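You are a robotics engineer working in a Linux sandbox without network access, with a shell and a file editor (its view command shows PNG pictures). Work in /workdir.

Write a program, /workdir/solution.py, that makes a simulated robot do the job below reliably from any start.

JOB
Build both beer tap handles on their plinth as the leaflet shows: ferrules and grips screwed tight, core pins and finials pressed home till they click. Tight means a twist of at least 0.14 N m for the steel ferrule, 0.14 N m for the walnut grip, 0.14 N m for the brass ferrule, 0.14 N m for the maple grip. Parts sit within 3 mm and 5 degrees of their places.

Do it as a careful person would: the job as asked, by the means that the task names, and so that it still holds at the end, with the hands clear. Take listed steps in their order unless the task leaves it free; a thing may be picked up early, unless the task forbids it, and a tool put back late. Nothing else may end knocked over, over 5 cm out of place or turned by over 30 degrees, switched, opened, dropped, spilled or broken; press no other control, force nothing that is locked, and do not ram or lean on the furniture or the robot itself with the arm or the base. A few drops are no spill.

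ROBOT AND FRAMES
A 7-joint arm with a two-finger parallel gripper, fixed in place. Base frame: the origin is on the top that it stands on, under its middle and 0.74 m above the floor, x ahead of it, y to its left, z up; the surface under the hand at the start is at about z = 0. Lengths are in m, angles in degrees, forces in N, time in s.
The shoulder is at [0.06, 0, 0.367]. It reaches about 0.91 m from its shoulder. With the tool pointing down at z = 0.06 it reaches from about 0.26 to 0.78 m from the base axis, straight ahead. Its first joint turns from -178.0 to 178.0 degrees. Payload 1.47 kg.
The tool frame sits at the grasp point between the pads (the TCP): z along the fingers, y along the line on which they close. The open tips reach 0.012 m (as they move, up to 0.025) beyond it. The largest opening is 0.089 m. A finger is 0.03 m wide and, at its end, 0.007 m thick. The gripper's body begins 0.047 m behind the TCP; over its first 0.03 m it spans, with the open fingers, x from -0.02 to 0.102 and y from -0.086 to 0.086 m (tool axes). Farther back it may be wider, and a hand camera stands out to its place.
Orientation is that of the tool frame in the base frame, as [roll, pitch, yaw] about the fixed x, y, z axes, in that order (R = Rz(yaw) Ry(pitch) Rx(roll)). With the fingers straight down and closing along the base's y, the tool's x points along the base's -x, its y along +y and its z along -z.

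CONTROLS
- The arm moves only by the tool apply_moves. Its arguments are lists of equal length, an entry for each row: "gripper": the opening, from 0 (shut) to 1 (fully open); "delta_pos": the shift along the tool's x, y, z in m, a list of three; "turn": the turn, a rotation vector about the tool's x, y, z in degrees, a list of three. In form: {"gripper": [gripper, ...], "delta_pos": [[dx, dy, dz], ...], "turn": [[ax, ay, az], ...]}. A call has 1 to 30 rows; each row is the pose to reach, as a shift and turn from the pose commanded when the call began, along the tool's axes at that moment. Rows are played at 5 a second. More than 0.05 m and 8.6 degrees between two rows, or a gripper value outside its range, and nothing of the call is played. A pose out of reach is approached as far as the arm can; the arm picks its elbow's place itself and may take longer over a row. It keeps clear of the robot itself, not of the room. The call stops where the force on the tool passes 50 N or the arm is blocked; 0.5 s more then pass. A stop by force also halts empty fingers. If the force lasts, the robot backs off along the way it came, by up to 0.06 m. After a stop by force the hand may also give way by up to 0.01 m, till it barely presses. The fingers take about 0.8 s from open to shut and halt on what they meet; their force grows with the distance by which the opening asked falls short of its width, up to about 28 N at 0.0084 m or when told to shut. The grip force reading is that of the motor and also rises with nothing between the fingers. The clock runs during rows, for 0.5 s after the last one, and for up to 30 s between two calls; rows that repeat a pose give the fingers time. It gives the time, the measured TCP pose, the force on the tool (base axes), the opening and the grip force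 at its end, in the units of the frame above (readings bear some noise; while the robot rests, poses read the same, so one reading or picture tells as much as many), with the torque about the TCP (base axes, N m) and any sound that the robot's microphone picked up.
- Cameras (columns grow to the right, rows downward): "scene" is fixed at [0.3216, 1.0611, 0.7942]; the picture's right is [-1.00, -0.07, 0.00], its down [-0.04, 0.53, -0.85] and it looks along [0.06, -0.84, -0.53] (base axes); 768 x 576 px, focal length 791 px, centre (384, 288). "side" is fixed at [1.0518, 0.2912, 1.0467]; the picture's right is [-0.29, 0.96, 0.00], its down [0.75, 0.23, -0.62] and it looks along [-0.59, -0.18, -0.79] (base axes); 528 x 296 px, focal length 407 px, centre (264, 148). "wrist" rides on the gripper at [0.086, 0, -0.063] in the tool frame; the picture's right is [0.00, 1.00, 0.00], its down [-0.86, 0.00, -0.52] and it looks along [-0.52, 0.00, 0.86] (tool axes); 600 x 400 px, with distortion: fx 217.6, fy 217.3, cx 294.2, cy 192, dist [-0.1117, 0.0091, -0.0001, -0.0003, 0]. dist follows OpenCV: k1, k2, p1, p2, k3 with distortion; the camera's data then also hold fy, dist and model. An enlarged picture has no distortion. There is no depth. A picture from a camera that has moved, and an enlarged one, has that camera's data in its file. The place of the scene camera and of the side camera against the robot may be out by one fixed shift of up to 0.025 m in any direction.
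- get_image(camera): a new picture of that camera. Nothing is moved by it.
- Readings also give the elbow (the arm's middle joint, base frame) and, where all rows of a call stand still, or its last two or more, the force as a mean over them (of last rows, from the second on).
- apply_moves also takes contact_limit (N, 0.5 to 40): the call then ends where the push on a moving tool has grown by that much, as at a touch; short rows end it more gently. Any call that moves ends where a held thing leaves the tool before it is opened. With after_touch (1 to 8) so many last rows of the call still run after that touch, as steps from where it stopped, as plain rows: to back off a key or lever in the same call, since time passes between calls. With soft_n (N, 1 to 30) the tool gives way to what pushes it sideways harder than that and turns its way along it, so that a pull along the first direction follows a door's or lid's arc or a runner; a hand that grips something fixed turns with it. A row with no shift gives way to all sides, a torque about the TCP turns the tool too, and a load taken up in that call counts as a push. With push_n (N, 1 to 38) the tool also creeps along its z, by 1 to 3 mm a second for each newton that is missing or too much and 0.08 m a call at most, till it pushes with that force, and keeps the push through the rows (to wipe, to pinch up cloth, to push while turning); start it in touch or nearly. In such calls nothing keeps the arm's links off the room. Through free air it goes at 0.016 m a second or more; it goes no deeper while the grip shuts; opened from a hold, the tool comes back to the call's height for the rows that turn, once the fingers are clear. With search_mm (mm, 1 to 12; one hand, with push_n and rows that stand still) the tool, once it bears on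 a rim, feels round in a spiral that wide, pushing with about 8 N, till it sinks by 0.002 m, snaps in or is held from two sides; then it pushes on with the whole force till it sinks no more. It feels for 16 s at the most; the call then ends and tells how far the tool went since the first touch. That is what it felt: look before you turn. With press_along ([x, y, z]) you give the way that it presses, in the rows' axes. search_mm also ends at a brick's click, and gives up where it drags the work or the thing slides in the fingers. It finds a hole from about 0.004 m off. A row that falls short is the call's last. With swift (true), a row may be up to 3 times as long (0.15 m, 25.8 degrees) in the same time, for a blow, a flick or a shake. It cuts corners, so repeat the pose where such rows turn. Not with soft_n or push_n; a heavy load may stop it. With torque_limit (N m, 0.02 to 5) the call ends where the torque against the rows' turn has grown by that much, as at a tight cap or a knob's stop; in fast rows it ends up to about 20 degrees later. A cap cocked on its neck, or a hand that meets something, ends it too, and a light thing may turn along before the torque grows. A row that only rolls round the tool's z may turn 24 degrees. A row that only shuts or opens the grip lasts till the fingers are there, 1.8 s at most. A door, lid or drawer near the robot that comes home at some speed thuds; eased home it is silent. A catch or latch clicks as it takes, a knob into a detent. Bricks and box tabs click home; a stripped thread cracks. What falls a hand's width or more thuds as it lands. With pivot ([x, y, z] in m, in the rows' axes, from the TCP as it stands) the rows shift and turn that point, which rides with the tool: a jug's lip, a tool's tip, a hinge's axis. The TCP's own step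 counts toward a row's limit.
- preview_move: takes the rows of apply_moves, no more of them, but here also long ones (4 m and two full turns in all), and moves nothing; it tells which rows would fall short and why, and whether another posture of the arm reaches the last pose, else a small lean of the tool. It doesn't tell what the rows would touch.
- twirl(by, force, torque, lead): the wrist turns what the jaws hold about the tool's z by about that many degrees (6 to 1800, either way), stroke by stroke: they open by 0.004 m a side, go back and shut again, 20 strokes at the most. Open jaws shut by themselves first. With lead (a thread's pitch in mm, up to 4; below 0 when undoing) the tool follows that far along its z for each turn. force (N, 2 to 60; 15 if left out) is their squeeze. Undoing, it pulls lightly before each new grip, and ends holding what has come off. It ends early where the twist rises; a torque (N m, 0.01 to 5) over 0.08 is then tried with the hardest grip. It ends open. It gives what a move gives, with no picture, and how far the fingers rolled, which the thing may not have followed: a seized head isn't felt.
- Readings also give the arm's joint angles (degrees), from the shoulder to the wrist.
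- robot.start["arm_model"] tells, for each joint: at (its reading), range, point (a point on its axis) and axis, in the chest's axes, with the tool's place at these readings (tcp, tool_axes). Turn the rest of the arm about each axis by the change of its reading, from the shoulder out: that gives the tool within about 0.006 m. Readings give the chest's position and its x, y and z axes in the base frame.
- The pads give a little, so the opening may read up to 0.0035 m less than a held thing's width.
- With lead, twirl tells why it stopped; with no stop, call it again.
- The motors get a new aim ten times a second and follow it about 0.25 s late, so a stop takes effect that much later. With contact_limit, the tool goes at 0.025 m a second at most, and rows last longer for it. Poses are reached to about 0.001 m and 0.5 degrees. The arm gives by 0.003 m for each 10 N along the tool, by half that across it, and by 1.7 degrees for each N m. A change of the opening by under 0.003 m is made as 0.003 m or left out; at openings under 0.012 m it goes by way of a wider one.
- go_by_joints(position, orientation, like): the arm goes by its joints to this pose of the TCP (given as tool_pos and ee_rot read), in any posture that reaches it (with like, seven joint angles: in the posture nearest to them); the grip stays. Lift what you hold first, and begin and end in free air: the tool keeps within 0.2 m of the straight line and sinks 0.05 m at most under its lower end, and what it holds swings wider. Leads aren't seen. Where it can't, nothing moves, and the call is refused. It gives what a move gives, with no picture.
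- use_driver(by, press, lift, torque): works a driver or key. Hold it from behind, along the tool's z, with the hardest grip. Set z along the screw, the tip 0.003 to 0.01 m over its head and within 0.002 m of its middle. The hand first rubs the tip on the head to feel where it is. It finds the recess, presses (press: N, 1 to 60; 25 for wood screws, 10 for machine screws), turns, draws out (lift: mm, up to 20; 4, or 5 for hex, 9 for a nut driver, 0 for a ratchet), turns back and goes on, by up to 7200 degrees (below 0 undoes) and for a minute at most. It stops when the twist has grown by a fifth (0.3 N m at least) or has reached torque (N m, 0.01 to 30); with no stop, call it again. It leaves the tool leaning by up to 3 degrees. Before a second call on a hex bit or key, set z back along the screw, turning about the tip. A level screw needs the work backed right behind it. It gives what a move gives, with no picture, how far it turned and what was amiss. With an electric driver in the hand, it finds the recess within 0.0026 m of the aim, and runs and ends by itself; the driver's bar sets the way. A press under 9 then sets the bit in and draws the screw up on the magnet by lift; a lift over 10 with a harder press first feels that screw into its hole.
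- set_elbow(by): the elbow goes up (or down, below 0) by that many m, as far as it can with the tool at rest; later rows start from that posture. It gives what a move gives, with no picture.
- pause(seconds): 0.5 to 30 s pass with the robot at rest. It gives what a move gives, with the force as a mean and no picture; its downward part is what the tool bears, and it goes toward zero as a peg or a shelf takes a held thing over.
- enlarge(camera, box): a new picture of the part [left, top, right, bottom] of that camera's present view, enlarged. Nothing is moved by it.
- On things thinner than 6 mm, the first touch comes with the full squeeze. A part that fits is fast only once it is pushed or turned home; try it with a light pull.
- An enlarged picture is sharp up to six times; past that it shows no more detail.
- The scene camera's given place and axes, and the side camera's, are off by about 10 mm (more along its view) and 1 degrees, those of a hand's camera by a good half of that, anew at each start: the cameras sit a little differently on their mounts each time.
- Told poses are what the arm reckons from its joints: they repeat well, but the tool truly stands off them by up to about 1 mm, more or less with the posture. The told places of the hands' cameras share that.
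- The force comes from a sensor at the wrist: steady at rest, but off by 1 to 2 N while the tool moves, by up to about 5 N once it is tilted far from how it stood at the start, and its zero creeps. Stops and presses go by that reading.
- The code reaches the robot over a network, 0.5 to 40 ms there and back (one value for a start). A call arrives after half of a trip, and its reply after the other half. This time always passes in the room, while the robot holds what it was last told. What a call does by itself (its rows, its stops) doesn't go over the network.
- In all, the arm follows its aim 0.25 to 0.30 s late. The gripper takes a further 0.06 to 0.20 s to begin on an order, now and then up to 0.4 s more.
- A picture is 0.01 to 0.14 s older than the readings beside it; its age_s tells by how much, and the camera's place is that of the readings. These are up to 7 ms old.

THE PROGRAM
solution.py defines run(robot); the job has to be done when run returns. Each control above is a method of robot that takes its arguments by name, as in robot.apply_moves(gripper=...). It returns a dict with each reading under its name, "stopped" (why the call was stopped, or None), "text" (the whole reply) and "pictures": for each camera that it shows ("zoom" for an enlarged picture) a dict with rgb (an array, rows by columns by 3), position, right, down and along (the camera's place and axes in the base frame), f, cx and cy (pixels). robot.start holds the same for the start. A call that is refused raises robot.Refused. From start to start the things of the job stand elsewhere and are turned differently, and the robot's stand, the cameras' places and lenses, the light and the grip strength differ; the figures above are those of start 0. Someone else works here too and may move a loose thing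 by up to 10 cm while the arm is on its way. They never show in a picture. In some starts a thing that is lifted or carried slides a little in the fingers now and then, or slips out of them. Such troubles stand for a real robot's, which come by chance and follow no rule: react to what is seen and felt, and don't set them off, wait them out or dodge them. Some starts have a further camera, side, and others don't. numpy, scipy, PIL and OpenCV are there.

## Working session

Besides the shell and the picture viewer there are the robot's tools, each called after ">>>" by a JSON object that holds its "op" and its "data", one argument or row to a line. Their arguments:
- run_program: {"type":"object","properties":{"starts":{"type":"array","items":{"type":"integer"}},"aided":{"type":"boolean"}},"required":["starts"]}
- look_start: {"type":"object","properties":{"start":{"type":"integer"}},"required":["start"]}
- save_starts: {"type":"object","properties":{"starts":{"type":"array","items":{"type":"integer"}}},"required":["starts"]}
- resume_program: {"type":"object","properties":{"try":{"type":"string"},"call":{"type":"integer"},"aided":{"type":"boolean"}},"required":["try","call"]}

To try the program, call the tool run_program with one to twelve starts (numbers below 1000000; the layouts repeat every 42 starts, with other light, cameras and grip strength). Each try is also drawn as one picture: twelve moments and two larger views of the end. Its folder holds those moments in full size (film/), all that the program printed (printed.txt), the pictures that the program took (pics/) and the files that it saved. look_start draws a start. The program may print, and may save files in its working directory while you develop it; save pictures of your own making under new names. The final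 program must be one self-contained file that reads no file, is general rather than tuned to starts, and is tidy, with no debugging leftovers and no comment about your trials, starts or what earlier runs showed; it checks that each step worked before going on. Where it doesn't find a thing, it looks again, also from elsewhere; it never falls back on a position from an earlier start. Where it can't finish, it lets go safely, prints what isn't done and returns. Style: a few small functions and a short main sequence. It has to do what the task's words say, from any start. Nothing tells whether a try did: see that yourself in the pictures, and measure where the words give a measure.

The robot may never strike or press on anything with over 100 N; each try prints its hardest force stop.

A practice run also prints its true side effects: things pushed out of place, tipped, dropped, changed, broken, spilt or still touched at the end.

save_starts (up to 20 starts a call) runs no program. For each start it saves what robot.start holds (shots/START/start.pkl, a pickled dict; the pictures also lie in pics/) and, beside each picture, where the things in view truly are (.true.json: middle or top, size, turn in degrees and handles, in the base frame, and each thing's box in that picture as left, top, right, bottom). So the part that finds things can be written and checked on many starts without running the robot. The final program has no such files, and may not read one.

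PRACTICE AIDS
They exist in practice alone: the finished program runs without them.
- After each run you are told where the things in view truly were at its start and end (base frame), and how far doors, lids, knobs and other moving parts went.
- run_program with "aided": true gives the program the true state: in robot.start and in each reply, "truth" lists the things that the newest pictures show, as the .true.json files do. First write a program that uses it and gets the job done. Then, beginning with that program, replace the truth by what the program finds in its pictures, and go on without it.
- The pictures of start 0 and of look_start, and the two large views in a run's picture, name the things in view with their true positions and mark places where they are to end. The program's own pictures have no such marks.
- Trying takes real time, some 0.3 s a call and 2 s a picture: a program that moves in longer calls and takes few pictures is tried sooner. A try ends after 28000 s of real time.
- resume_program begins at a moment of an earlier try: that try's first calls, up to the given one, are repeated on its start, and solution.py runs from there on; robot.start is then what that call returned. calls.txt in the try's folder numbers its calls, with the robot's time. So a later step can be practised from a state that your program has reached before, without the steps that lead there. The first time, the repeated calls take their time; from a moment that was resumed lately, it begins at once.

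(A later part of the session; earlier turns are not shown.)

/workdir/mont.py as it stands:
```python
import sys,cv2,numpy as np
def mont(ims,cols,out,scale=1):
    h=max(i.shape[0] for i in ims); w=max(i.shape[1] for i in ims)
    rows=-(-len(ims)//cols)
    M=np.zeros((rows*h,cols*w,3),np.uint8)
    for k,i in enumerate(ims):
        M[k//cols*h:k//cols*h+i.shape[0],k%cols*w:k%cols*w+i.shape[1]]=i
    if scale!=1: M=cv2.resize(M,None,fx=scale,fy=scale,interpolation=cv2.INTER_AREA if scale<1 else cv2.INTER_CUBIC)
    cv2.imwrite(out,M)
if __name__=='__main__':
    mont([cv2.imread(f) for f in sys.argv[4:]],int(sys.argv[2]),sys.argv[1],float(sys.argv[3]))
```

View /workdir/v/a.png

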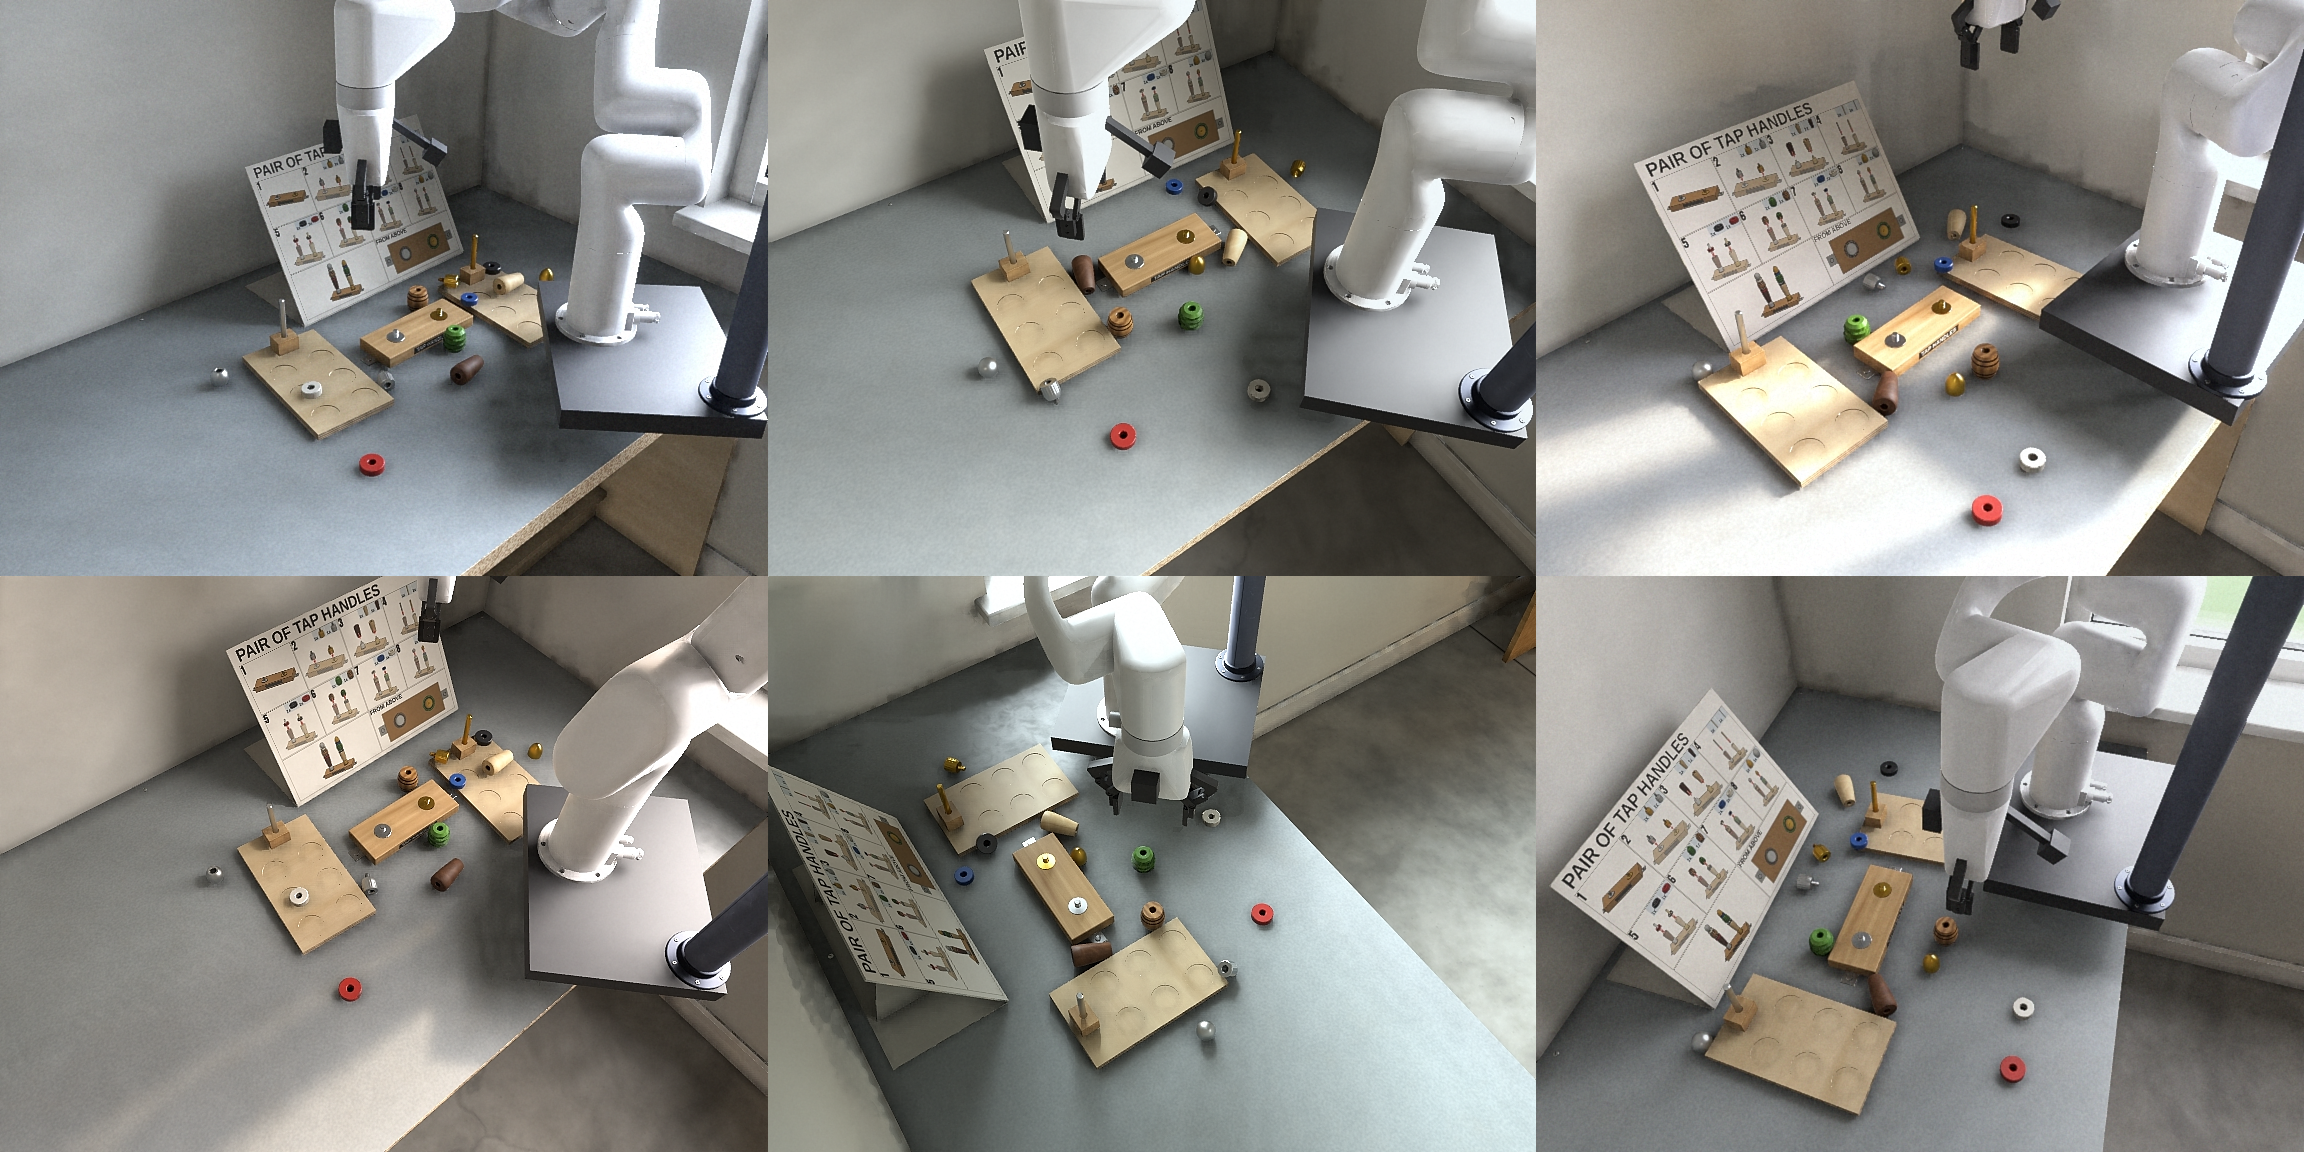

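```bash
cd /workdir; mkdir -p dev; cat > dev/base.py <<'E'
import numpy as np, cv2, pickle
from scipy.spatial.transform import Rotation as Rot
def rv(v): return Rot.from_rotvec(v).as_matrix()
def unit(v): return np.asarray(v,float)/np.linalg.norm(v)
def down(yaw,tilt=0):
    "tool x toward yaw (deg); tilt>0 raises the camera side"
    return Rot.from_euler('z',yaw,degrees=True).as_matrix()@np.diag([1.,-1,-1])@Rot.from_euler('y',tilt,degrees=True).as_matrix()
class Arm:
    def __init__(s,robot):
        s.r=robot; s.last=robot.start; s.m={k:np.array(v) for k,v in robot.start['arm_model'].items()} if 'arm_model' in robot.start else None
        s.g=robot.start['grip_width']/0.0888; s.log=[]
    def call(s,name,**k):
        r=getattr(s.r,name)(**k)
        if 'tool_pos' in r: s.last=r
        return r
    @property
    def p(s): return np.array(s.last['tool_pos'])
    @property
    def R(s): return Rot.from_euler('xyz',s.last['ee_rot'],degrees=True).as_matrix()
    @property
    def q(s): return np.array(s.last['joint angles'])
    def fk(s,q):
        R=np.eye(3);t=np.zeros(3);P=[];A=[]
        for a,p,d in zip(s.m['axis'],s.m['point'],np.radians(q-s.m['at'])):
            P.append(R@p+t);A.append(R@a)
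            Q=rv(unit(a)*d); t=t+R@(p-Q@p); R=R@Q
        o=np.array([0,0,.367])
        return R@s.m['tcp']+t+o,R@s.m['tool_axes'].T,np.array(P)+o,np.array(A)
    def ik(s,p,R):
        az=np.degrees(np.arctan2(p[1],p[0]-.06)); q=np.array([az,10,0,120,0,60,0.])
        _,R0,_,_=s.fk(q); d=R0.T@R; q[6]=np.degrees(np.arctan2(d[1,0]-d[0,1],d[0,0]+d[1,1]))
        free=[0,1,3,4,5,6]
        for i in range(80):
            t,Rq,P,A=s.fk(q); e=np.r_[p-t,.3*Rot.from_matrix(R@Rq.T).as_rotvec()]
            if np.linalg.norm(e)<1e-4: break
            J=np.c_[np.cross(A,t-P),.3*A].T[:,free]
            q[free]+=np.clip(np.degrees(np.linalg.solve(J.T@J+1e-4*np.eye(6),J.T@e)),-15,15)
        q[6]=(q[6]+180)%360-180
        return q,np.linalg.norm(e)
    def joints(s,p,R):
        q,e=s.ik(np.array(p),R)
        return s.call('go_by_joints',position=[float(x) for x in p],orientation=Rot.from_matrix(R).as_euler('xyz',degrees=True).tolist(),like=q.tolist())
    def move(s,p=None,R=None,g=None,step=.04,hold=0,**k):
        p=s.p if p is None else np.array(p,float); R=s.R if R is None else R
        if g is not None: s.g=g
        while True:
            d=s.R.T@(p-s.p); w=Rot.from_matrix(s.R.T@R).as_rotvec(degrees=True)
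            n=int(max(np.linalg.norm(d)/step,np.linalg.norm(w)/8))+1
            f=np.minimum(np.arange(1,n+1+hold)/n,1)[:30,None]
            r=s.call('apply_moves',gripper=[float(s.g)]*len(f),delta_pos=(f*d).tolist(),turn=(f*w).tolist(),**k)
            if n<=30 or r['stopped']: return r
    def snap(s,tag,cam='wrist',box=None):
        r=s.r.enlarge(camera=cam,box=[float(x) for x in box]) if box is not None else s.r.get_image(camera=cam)
        pic=r['pictures']['zoom' if box is not None else cam]
        s.log.append(dict(tag=tag,cam=cam,pic=pic,p=s.p,R=s.R,q=s.q,w=s.last['grip_width'],truth=r.get('truth')))
        return r
    def save(s,name='log.pkl'):
        for l in s.log: l['pic']=dict(l['pic'],rgb=cv2.imencode('.png',l['pic']['rgb'])[1])
        pickle.dump(s.log,open(name,'wb'))
def project(c,X):
    d=np.asarray(X)-c['position']; z=d@c['along']
    x,y=d@c['right']/z,d@c['down']/z
    if 'dist' in c:
        r2=x*x+y*y; k=1+c['dist'][0]*r2+c['dist'][1]*r2*r2; x,y=x*k,y*k
    return np.stack([c['cx']+c['f']*x,c['cy']+c.get('fy',c['f'])*y],-1)
def wrist_box(arm,X,half):
    R=arm.R; c=dict(position=arm.p+R@[.086,0,-.063],right=R@[0,1,0],down=R@[-.856,0,-.517],along=R@[-.517,0,.856],f=217.6,cx=294.2,cy=192,dist=[-.1117,.0091])
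    u,v=project(c,X); h=max(34,217*half/np.linalg.norm(X-c['position']))
    return [u-1.5*h,v-h,u+1.5*h,v+h]
E
cat > dev/p1.py <<'E'
def run(robot):
    a=Arm(robot); sc=robot.start['pictures']['scene']
    T={t['name']:t for t in robot.start['truth']}
    cam=sc['position']; P=np.array([.3,.35,.33])
    yaw=np.degrees(np.arctan2(cam[1]-P[1],cam[0]-P[0]))
    print(a.joints(P,down(yaw-90))['text'])
    P=np.array([.15,.45,.15])
    yaw=np.degrees(np.arctan2(cam[1]-P[1],cam[0]-P[0]))
    def shot(tag,X,h):
        u,v=project(sc,X); a.snap(tag,'scene',[u-h*4/3,v-h,u+h*4/3,v+h])
    print(a.move(P,down(yaw-90))['text']); shot('xz',a.p+[0,0,.1],150); shot('xz',a.p+[0,0,.03],70)
    print(a.move(P,down(yaw-180))['text']); shot('yz',a.p+[0,0,.1],150); shot('yz',a.p+[0,0,.03],70)
    a.snap('open');
    print(a.move(g=.4,hold=5)['text']); shot('yz',a.p+[0,0,.03],70); a.snap('g4')
    print(a.move(g=0,hold=5)['text']); shot('yz',a.p+[0,0,.03],70); a.snap('g0')
    print(a.move(a.p+[0,0,-.15],step=.01,contact_limit=4)['text'])
    print(a.move(P,g=1)['text'])
    a.move(a.p+[0,0,.2])
    for az,r in ((45,.3),(10,.35),(80,.35)):
        P=np.array([.06+r*np.cos(np.radians(az)),r*np.sin(np.radians(az)),.38])
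        print(a.joints(P,down(az))['text']); a.snap('survey')
    c=np.array([.285,.29,.025])
    for yaw in (45,135,-45):
        a.joints(np.r_[c[:2],.3],down(yaw)); a.move(c+[0,0,.13]); print(a.last['text']); a.snap('plinth',box=wrist_box(a,c,.13)); a.move(c+[0,0,.28])
    a.save()
E
cat dev/base.py dev/p1.py > solution.py
```

```text
(no output)
```

>>> {"op": "run_program", "data": {
  "starts": [2],
  "aided": true
}}

```text
start 2: the program ran to its end; ended at 46 s after 35 calls; force stops 0; side effects: none; picture: runs/005_start2/film.png
truly, at the start (base frame, m): red collar middle [0.033, 0.464, 0.006], turned -12.0 degrees; white collar middle [0.036, 0.368, 0.006], turned 105.0 degrees; wooden barrel middle [0.182, 0.278, 0.021], turned -63.0 degrees; black collar middle [0.398, -0.076, 0.006], turned 135.0 degrees; blue collar middle [0.384, 0.134, 0.02], turned 102.0 degrees; wooden hop cone middle [0.368, 0.352, 0.021], turned 57.0 degrees; steel ferrule middle [0.438, 0.242, 0.013], turned -176.0 degrees; walnut grip middle [0.248, 0.41, 0.015], turned -125.0 degrees; steel core pin middle [0.434, 0.503, 0.063], turned 87.0 degrees; steel finial middle [0.474, 0.554, 0.015], turned -87.0 degrees; brass ferrule middle [0.447, 0.17, 0.013], turned -34.0 degrees; maple grip middle [0.455, 0.018, 0.016], turned 153.0 degrees; brass core pin middle [0.373, 0.071, 0.063], turned 92.0 degrees; brass finial middle [0.19, 0.334, 0.016], turned -13.0 degrees; hop handle rack middle [0.275, 0.067, 0.02], turned -88.0 degrees; tap handle leaflet middle [0.582, 0.29, 0.133], turned -89.0 degrees
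truly, at the end (base frame, m): red collar middle [0.033, 0.464, 0.006], turned -12.0 degrees; white collar middle [0.036, 0.368, 0.006], turned 105.0 degrees; wooden barrel middle [0.182, 0.278, 0.021], turned -63.0 degrees; black collar middle [0.398, -0.076, 0.006], turned 135.0 degrees; blue collar middle [0.384, 0.134, 0.02], turned 102.0 degrees; wooden hop cone middle [0.368, 0.352, 0.021], turned 57.0 degrees; steel ferrule middle [0.438, 0.242, 0.013], turned -176.0 degrees; walnut grip middle [0.248, 0.41, 0.015], turned -125.0 degrees; steel core pin middle [0.434, 0.503, 0.063], turned 87.0 degrees; steel finial middle [0.474, 0.554, 0.015], turned -87.0 degrees; brass ferrule middle [0.447, 0.17, 0.013], turned -34.0 degrees; maple grip middle [0.455, 0.018, 0.016], turned 153.0 degrees; brass core pin middle [0.373, 0.071, 0.063], turned 92.0 degrees; brass finial middle [0.19, 0.334, 0.016], turned -13.0 degrees; tap handle leaflet middle [0.582, 0.29, 0.133], turned -89.0 degrees; hop handle rack middle [0.275, 0.067, 0.02], turned -88.0 degrees
.085, 0.123, 0.637]
joints allow a turn about the tool's z of: [70.0, -340.0]
chest position: [-0.0, -0.0001, 0.367]
chest axes: [[1.0, 0.0, 0.0], [0.0, 1.0, 0.0], [0.0, 0.0, 1.0]]
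clock: 26.2
tool_pos: [0.2718, 0.212, 0.3797]
ee_rot: [-179.7, -0.2, 45.2]
force: [0.3, 0.1, 0.0]
ft_torque: [-0.02, 0.05, 0.0]
grip_width: 0.0888
grasp_force: 0.1
joint angles: [43.8, -35.7, 0.8, 140.0, 0.8, 75.5, -0.9]
elbow: [-0.0329, -0.088, 0.6359]
chest position: [-0.0, -0.0001, 0.367]
chest axes: [[1.0, 0.0, 0.0], [0.0, 1.0, 0.0], [0.0, 0.0, 1.0]]
clock: 27.7
tool_pos: [0.4048, 0.0597, 0.3793]
ee_rot: [-179.9, 0.2, 10.0]
force: [0.8, 0.3, -0.1]
ft_torque: [-0.06, 0.1, 0.0]
grip_width: 0.0888
grasp_force: 0.1
joint angles: [9.7, -24.7, 0.1, 132.2, 0.1, 72.8, -0.3]
elbow: [-0.0139, -0.0131, 0.6549]
chest position: [-0.0, -0.0001, 0.367]
chest axes: [[1.0, -0.0001, 0.0], [0.0001, 1.0, 0.0], [0.0, 0.0, 1.0]]
clock: 29.8
tool_pos: [0.1198, 0.3448, 0.3802]
ee_rot: [179.9, 0.1, 80.1]
force: [0.1, 0.2, 0.1]
ft_torque: [-0.01, 0.01, 0.0]
grip_width: 0.0888
grasp_force: 0.1
joint angles: [77.4, -24.9, 2.4, 132.1, 0.9, 72.9, -0.9]
elbow: [0.041, -0.073, 0.655]
chest position: [-0.0, -0.0001, 0.367]
chest axes: [[1.0, 0.0001, 0.0], [-0.0001, 1.0, 0.0], [0.0, 0.0, 1.0]]
clock: 32.5
tool_pos: [0.2864, 0.2904, 0.156]
ee_rot: [-179.9, 0.0, 45.0]
force: [0.4, 0.6, 0.4]
ft_torque: [-0.08, 0.05, 0.0]
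grip_width: 0.0888
grasp_force: 0.1
joint angles: [49.7, 0.1, 2.3, 149.7, 0.1, 30.2, 6.9]
elbow: [0.0931, 0.0421, 0.66]
joints allow a turn about the tool's z of: [160.0, -180.0]
chest position: [-0.0, -0.0001, 0.367]
chest axes: [[1.0, 0.0, 0.0], [0.0, 1.0, 0.0], [0.0, 0.0, 1.0]]
clock: 37.9
tool_pos: [0.2852, 0.2898, 0.1549]
ee_rot: [-179.8, 0.0, 135.0]
force: [-0.2, -0.1, 0.4]
ft_torque: [0.01, -0.02, 0.0]
grip_width: 0.0888
grasp_force: 0.1
joint angles: [52.3, 0.2, -0.1, 149.8, 0.0, 30.2, -82.8]
elbow: [0.093, 0.042, 0.6599]
joints allow a turn about the tool's z of: [250.0, -90.0]
chest position: [-0.0, -0.0001, 0.367]
chest axes: [[1.0, 0.0, 0.0], [0.0, 1.0, 0.0], [0.0, 0.0, 1.0]]
clock: 44.9
tool_pos: [0.2849, 0.2903, 0.1547]
ee_rot: [179.9, 0.1, -45.0]
force: [-0.2, 0.1, 0.3]
ft_torque: [-0.01, -0.02, 0.0]
grip_width: 0.0888
grasp_force: 0.0
joint angles: [50.2, 0.2, 2.0, 149.9, 0.2, 30.0, 97.0]
elbow: [0.0929, 0.0424, 0.6599]
joints allow a turn about the tool's z of: [70.0, -270.0]
chest position: [-0.0, -0.0001, 0.367]
chest axes: [[1.0, 0.0, 0.0], [0.0, 1.0, 0.0], [0.0, 0.0, 1.0]]
```

```bash
cd /workdir; r=runs/005_start2; ls $r $r/pics | tr '\n' ' '; grep -E "tool_pos|ee_rot|^force|grip_w|stop|touch" $r/printed.txt | head -32; python3 mont.py v/a.png 3 1 $(ls $r/pics/*zoom.png | head -6);  python3 mont.py v/b.png 3 1 $(ls $r/pics/*wrist.png | tail -6) $(ls $r/pics/*zoom.png | tail -3)
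```

```text
runs/005_start2: calls.txt film film.png log.pkl pics printed.txt solution.py  runs/005_start2/pics: 000_scene.json 000_scene.png 000_side.json 000_side.png 000_wrist.json 000_wrist.png 004_zoom.json 004_zoom.png 005_zoom.json 005_zoom.png 007_zoom.json 007_zoom.png 008_zoom.json 008_zoom.png 009_wrist.json 009_wrist.png 012_zoom.json 012_zoom.png 013_wrist.json 013_wrist.png 015_zoom.json 015_zoom.png 016_wrist.json 016_wrist.png 023_wrist.json 023_wrist.png 025_wrist.json 025_wrist.png 027_wrist.json 027_wrist.png 031_zoom.json 031_zoom.png 036_zoom.json 036_zoom.png 041_zoom.json 041_zoom.png tool_pos: [0.2998, 0.3503, 0.3297]
ee_rot: [179.9, -0.1, 47.5]
force: [0.0, 0.0, 0.1]
grip_width: 0.0888
tool_pos: [0.1493, 0.4495, 0.1499]
ee_rot: [-179.9, 0.1, 45.0]
force: [-0.2, -0.3, 0.0]
grip_width: 0.0888
tool_pos: [0.1504, 0.4504, 0.1506]
ee_rot: [179.9, -0.1, -45.2]
force: [0.2, 0.1, 0.3]
grip_width: 0.0888
tool_pos: [0.1503, 0.4503, 0.1504]
ee_rot: [179.9, -0.1, -45.1]
force: [0.4, 0.1, 0.1]
grip_width: 0.036
tool_pos: [0.1503, 0.4503, 0.1504]
ee_rot: [179.9, -0.1, -45.1]
force: [0.3, 0.0, 0.4]
grip_width: 0.0
tool_pos: [0.1503, 0.45, 0.0247]
ee_rot: [179.9, -0.1, -45.1]
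force: [0.1, 0.3, 0.5]
grip_width: 0.0
stopped in row 15: the force on the tool changed by as much as was asked; the commanded pose now lies on the row's line, as far along as the tool got
tool_pos: [0.1497, 0.4494, 0.1501]
ee_rot: [179.9, 0.2, -45.1]
force: [-0.1, -0.1, 0.6]
grip_width: 0.0888
tool_pos: [0.2718, 0.212, 0.3797]
ee_rot: [-179.7, -0.2, 45.2]
force: [0.3, 0.1, 0.0]
```

View /workdir/v/a.png

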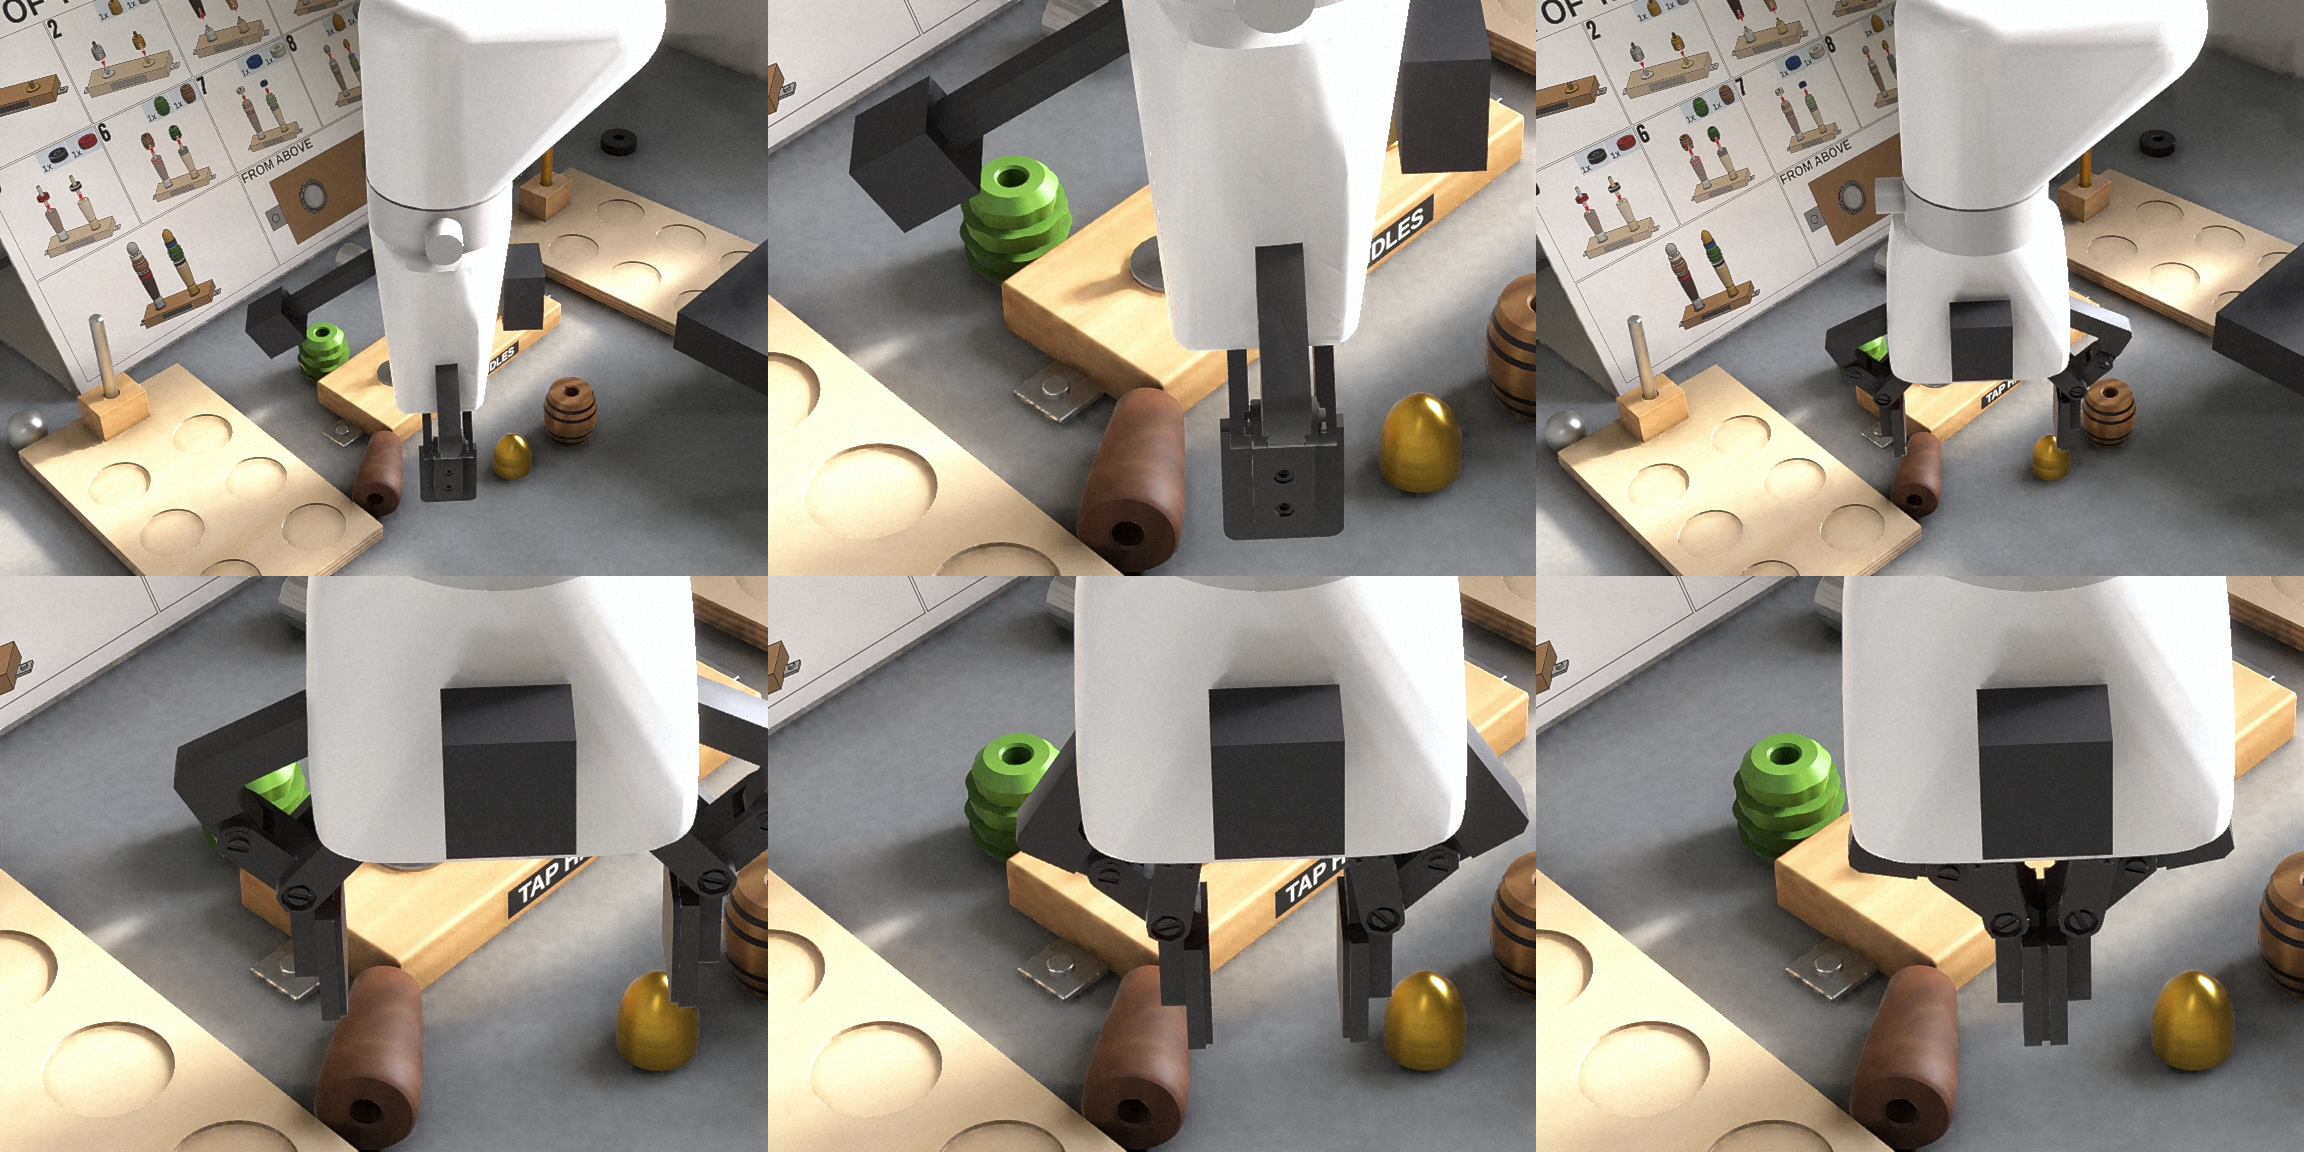

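View /workdir/v/b.png

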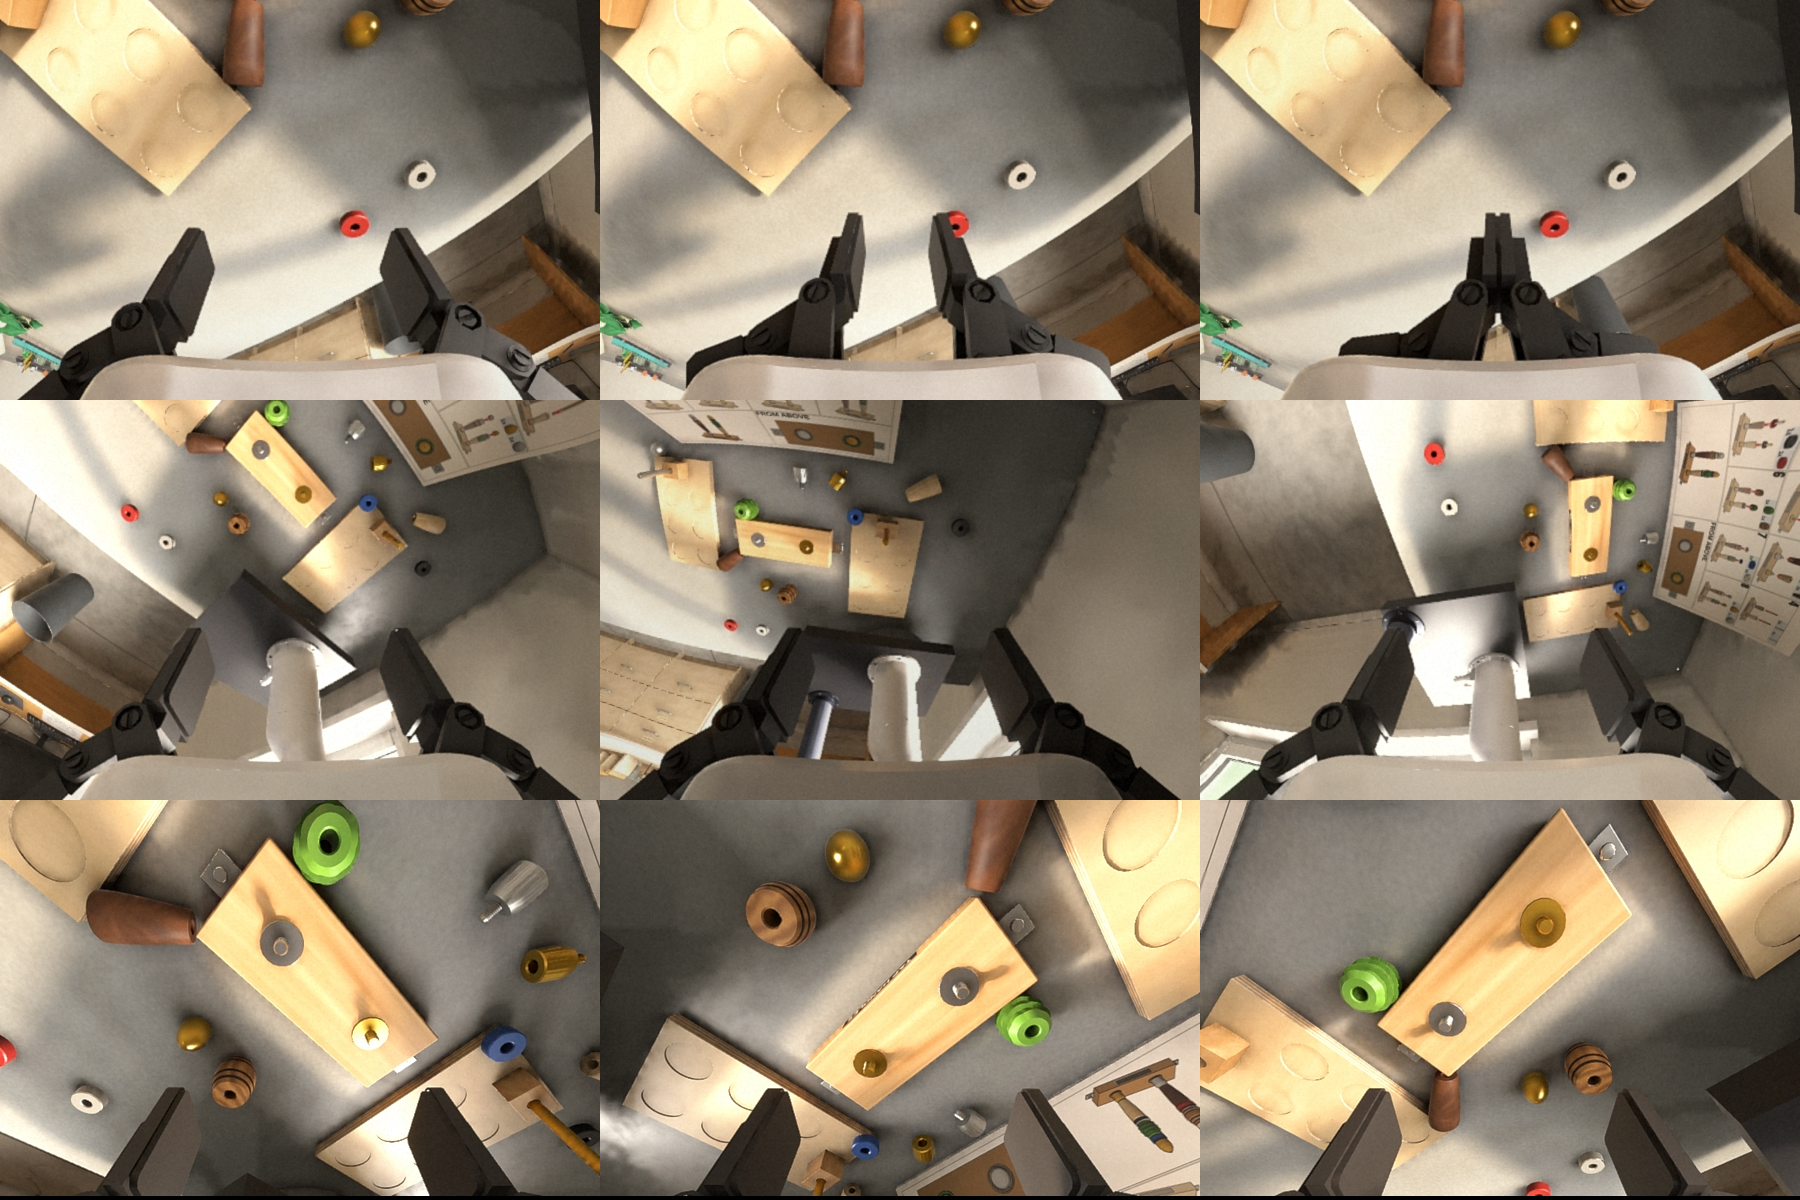

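```bash
cd /workdir; cat > dev/truth.py <<'E'
import json,glob,numpy as np
def T(i):
    d={}
    for f in glob.glob(f'/workdir/shots/{i%42}/pics/*.true.json')+glob.glob(f'/workdir/shots/{i%42+42}/pics/*.true.json'):
        for t in json.load(open(f))['things']: d[t['name']]=t
    return d
E
python3 - <<'E'
import sys; sys.path.insert(0,'dev')
from truth import *
import cv2
im=np.full((1000,1400,3),255,np.uint8)
col={'red':(0,0,255),'white':(180,180,180),'wooden':(0,120,0),'black':(0,0,0),'blue':(255,0,0),'steel':(120,120,120),'walnut':(30,60,120),'brass':(0,180,220),'maple':(120,200,230)}
for i in range(42):
    d=T(i); a=np.array(d['steel core pin']['centre'][:2]); b=np.array(d['brass core pin']['centre'][:2])
    o=(a+b)/2; u=(b-a)/np.linalg.norm(b-a); v=np.array([-u[1],u[0]])
    F=lambda p:np.array([(np.array(p[:2])-o)@u,(np.array(p[:2])-o)@v])
    px=lambda q:(int(700+q[0]*1000),int(300-q[1]*1000))
    ang=np.degrees(np.arctan2(u[1],u[0]))
    s=f"{i} pins {np.linalg.norm(b-a):.3f} base {F([.06,0]).round(2)} ang {ang:.0f}"
    cv2.putText(im,str(i),px(F([.06,0])),0,.5,(255,0,255))
    for n,t in d.items():
        if 'rack' in n or 'leaf' in n:
            s+=f" {n[:4]} {F(t['centre']).round(3)} {(t['yaw']-ang+180)%360-180:.0f}"
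            y=np.radians(t['yaw']);ex=np.array([np.cos(y),np.sin(y)]);ey=np.array([-ex[1],ex[0]]);c=np.array(t['centre'][:2])
            cv2.polylines(im,[np.array([px(F(c+ex*t['size'][0]/2*p+ey*t['size'][1]/2*q)) for p,q in((1,1),(1,-1),(-1,-1),(-1,1))])],True,(200,200,200))
        else: cv2.circle(im,px(F(t['centre'])),4,col[n.split()[0]],-1)
    rr=[np.hypot(t['centre'][0]-.06,t['centre'][1]) for n,t in d.items() if 'rack' not in n and 'leaf' not in n]
    print(s,f"r {min(rr):.2f} {max(rr):.2f}")
cv2.imwrite('v/a.png',im)
E
```

```text
0 pins 0.412 base [ 0.18 -0.33] ang -142 barr [-0.202 -0.098] 2 tap  [0.056 0.178] 9 hop  [ 0.213 -0.097] 5 r 0.20 0.60
1 pins 0.450 base [ 0.19 -0.36] ang -135 barr [-0.224 -0.098] 0 hop  [ 0.225 -0.098] 0 r 0.21 0.57
2 pins 0.436 base [ 0.33 -0.3 ] ang -98 hop  [ 0.236 -0.096] 10 tap  [-0.028  0.176] 9 barr [-0.209 -0.098] 5 r 0.30 0.69
3 pins 0.452 base [ 0.12 -0.37] ang -133 tap  [-0.016  0.172] -2 barr [-0.231 -0.098] -2 hop  [ 0.224 -0.098] -1 r 0.20 0.60
4 pins 0.499 base [ 0.12 -0.35] ang -136 barr [-0.248 -0.098] 1 tap  [-0.042  0.175] -1 r 0.21 0.57
5 pins 0.444 base [ 0.08 -0.32] ang -133 tap  [0.081 0.161] -3 hop  [ 0.225 -0.098] 2 barr [-0.226 -0.099] -2 r 0.11 0.60
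6 pins 0.497 base [ 0.07 -0.28] ang -131 barr [-0.253 -0.098] -3 r 0.13 0.48
7 pins 0.452 base [ 0.12 -0.33] ang -80 tap  [0.085 0.194] -5 barr [-0.275 -0.086] -29 r 0.17 0.59
8 pins 0.450 base [ 0.14 -0.36] ang -135 barr [-0.226 -0.098] 0 r 0.19 0.60
9 pins 0.457 base [ 0.18 -0.36] ang -134 barr [-0.229 -0.098] -1 tap  [-0.016  0.169] 1 r 0.20 0.59
10 pins 0.438 base [-0.38 -0.24] ang 44 r 0.20 0.74
11 pins 0.450 base [ 0.14 -0.36] ang -135 tap  [-0.011  0.176] -1 barr [-0.226 -0.098] 0 r 0.16 0.63
12 pins 0.383 base [-0.2  -0.33] ang -129 barr [-0.203 -0.097] -7 r 0.17 0.61
13 pins 0.494 base [ 0.15 -0.33] ang -139 tap  [-0.06   0.193] 3 hop  [ 0.229 -0.096] -10 r 0.15 0.58
14 pins 0.455 base [-0.32 -0.3 ] ang -6 hop  [ 0.223 -0.098] -2 r 0.17 0.77
15 pins 0.493 base [ 0.17 -0.34] ang -89 tap  [-0.006  0.175] -1 hop  [ 0.251 -0.098] 2 r 0.15 0.62
16 pins 0.482 base [-0.3  -0.44] ang -10 barr [-0.214 -0.095] 16 hop  [ 0.247 -0.097] 4 r 0.18 0.73
17 pins 0.527 base [-0.35 -0.36] ang -99 barr [-0.233 -0.093] 19 tap  [-0.026  0.214] 10 r 0.18 0.79
18 pins 0.522 base [ 0.19 -0.31] ang -138 tap  [0.026 0.168] 3 barr [-0.234 -0.094] 16 r 0.14 0.54
19 pins 0.460 base [ 0.22 -0.36] ang -84 tap  [0.003 0.181] -6 hop  [ 0.214 -0.097] -9 r 0.25 0.64
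20 pins 0.421 base [ 0.23 -0.36] ang -83 hop  [ 0.19  -0.096] -12 tap  [0.034 0.185] -7 r 0.19 0.66
21 pins 0.464 base [-0.32 -0.36] ang -92 barr [-0.232 -0.098] 0 tap  [-0.021  0.169] 2 r 0.14 0.73
22 pins 0.471 base [-0.28 -0.32] ang -96 barr [-0.233 -0.098] 1 tap  [-0.022  0.227] 7 r 0.19 0.78
23 pins 0.465 base [ 0.16 -0.29] ang -91 barr [-0.244 -0.097] -7 tap  [0.01  0.171] 0 r 0.11 0.55
24 pins 0.464 base [ 0.29 -0.29] ang -89 barr [-0.235 -0.098] -2 r 0.26 0.72
25 pins 0.441 base [ 0.2  -0.43] ang -176 tap  [0.015 0.161] -4 barr [-0.227 -0.098] -4 r 0.27 0.65
26 pins 0.450 base [ 0.24 -0.36] ang -135 tap  [0.014 0.174] -1 hop  [ 0.226 -0.098] 0 r 0.23 0.63
27 pins 0.477 base [-0.29 -0.39] ang -8 hop  [ 0.247 -0.097] 4 r 0.23 0.79
28 pins 0.505 base [-0.02 -0.32] ang -147 tap  [-0.069  0.219] 12 hop  [ 0.245 -0.098] -5 r 0.15 0.54
29 pins 0.516 base [ 0.22 -0.35] ang -132 hop  [ 0.275 -0.096] 10 tap  [-0.052  0.188] -0 r 0.24 0.62
30 pins 0.467 base [-0.34 -0.42] ang -2 hop  [ 0.237 -0.098] 2 tap  [0.037 0.167] 1 r 0.12 0.81
31 pins 0.455 base [ 0.05 -0.36] ang -136 barr [-0.224 -0.098] 2 tap  [0.022 0.171] 2 r 0.17 0.56
32 pins 0.420 base [-0.32 -0.39] ang -51 hop  [ 0.226 -0.096] 9 barr [-0.198 -0.098] 7 r 0.22 0.80
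33 pins 0.453 base [ 0.08 -0.32] ang -143 tap  [-0.074  0.207] 8 barr [-0.213 -0.097] 8 r 0.17 0.49
34 pins 0.428 base [ 0.23 -0.3 ] ang -98 barr [-0.198 -0.097] 9 r 0.18 0.69
35 pins 0.458 base [ 0.03 -0.32] ang -124 barr [-0.251 -0.095] -13 r 0.15 0.55
36 pins 0.475 base [-0.27 -0.36] ang -15 hop  [ 0.261 -0.095] 14 r 0.18 0.72
37 pins 0.445 base [ 0.19 -0.35] ang -136 hop  [ 0.228 -0.098] 3 tap  [0.001 0.179] 1 r 0.20 0.67
38 pins 0.458 base [ 0.19 -0.35] ang -136 barr [-0.227 -0.098] 1 tap  [0.043 0.177] -2 r 0.23 0.55
39 pins 0.455 base [-0.35 -0.36] ang -102 tap  [-0.051  0.234] 12 barr [-0.2   -0.093] 16 r 0.18 0.68
40 pins 0.440 base [ 0.01 -0.38] ang -131 barr [-0.227 -0.097] -4 tap  [0.018 0.159] -4 r 0.27 0.54
41 pins 0.453 base [ 0.29 -0.33] ang -91 barr [-0.224 -0.098] 1 r 0.25 0.70
```

View /workdir/v/a.png

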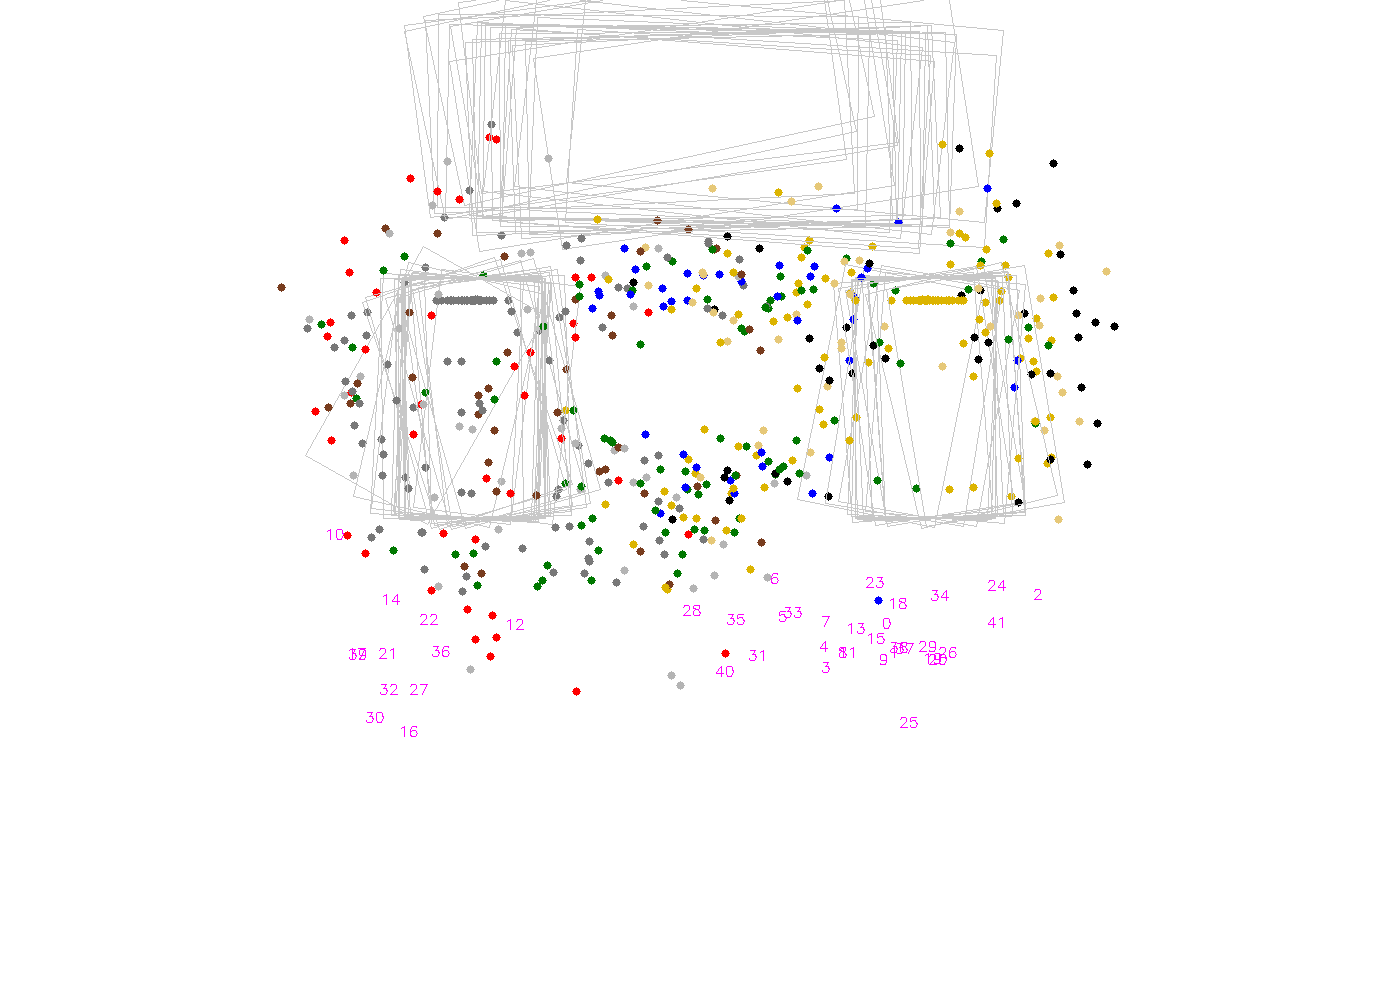

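```bash
cd /workdir; cat >> dev/base.py <<'E'
def view_pose(X,az,lean,h):
    "tool pose that puts the camera at height h, leaning `lean` deg from vertical toward azimuth az as seen from X"
    C=np.array([*(X[:2]+(h-X[2])*np.tan(np.radians(lean))*np.array([np.cos(np.radians(az)),np.sin(np.radians(az))])),h])
    b=np.array([.06,0]); r=np.linalg.norm(C[:2]-b); e=(C[:2]-b)/r
    C[:2]=b+e*np.clip(r,.33,.72)
    d=X-C; yaw=np.degrees(np.arctan2(e[1],e[0]))
    tilt=np.degrees(np.arctan2(d[:2]@e,-d[2]))+15
    R=down(yaw,np.clip(tilt,-10,50))
    return C-R@[.086,0,-.063],R
E
cat > dev/p2.py <<'E'
def run(robot):
    import time
    t0=time.time()
    a=Arm(robot); rng=np.random.default_rng(int(robot.start['tool_pos'][0]*1e4))
    T={t['name']:t for t in robot.start['truth']}
    for c,p in robot.start['pictures'].items(): a.log.append(dict(tag='start',cam=c,pic=p,p=a.p,R=a.R,q=a.q,w=.0888,truth=robot.start['truth']))
    s,b=[np.array(T[n+' core pin']['centre']) for n in('steel','brass')]
    u=unit(b-s); v=np.array([-u[1],u[0],0]); o=(s+b)/2-.08*v; o[2]=.02
    a.move([*a.p[:2],.4])
    az=np.degrees(np.arctan2(o[1],o[0]-.06))+rng.uniform(-8,8)
    R=down(az,14); a.joints(np.array([.06+.33*np.cos(np.radians(az)),.33*np.sin(np.radians(az)),.52]),R); a.snap('over'); a.snap('over',box=[100,0,500,240])
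    ua=np.degrees(np.arctan2(u[1],u[0]))
    def look(tag,X,az,lean,h,half):
        p,R=view_pose(X,az,lean,h)
        try: a.joints(p,R)
        except robot.Refused as e: print(tag,'refused',p,e); return
        a.r.pause(seconds=.5)
        if a.last['stopped']: print(tag,a.last['stopped'])
        bx=np.array(wrist_box(a,X,half)); bx=np.clip(bx,0,[600,400,600,400])
        try: a.snap(tag,box=bx)
        except robot.Refused as e: print(tag,'refused',bx,e)
    for du,dv in((-.28,.08),(0,.08),(.28,.08),(.28,-.16),(0,-.16),(-.28,-.16)):
        X=o+du*u+dv*v
        inward=ua+180*(du>0)
        for az,lean in (((inward,22),(ua-90*np.sign(dv),15)) if du else ((ua,18),(ua+180,18))):
            look('survey',X,az,lean,.46,.2)
    for n,t in T.items():
        if 'rack' in n or 'leaf' in n: continue
        X=np.array(t['centre'])+rng.normal(0,.004,3); d=o-.05*v-X; base=np.degrees(np.arctan2(d[1],d[0]))
        for k in(-65,65): look(n,X,base+k,27,.40,.06 if 'pin' not in n else .08)
    print('time',time.time()-t0)
    a.save()
E
cat dev/base.py dev/p2.py > solution.py
```

```text
(no output)
```

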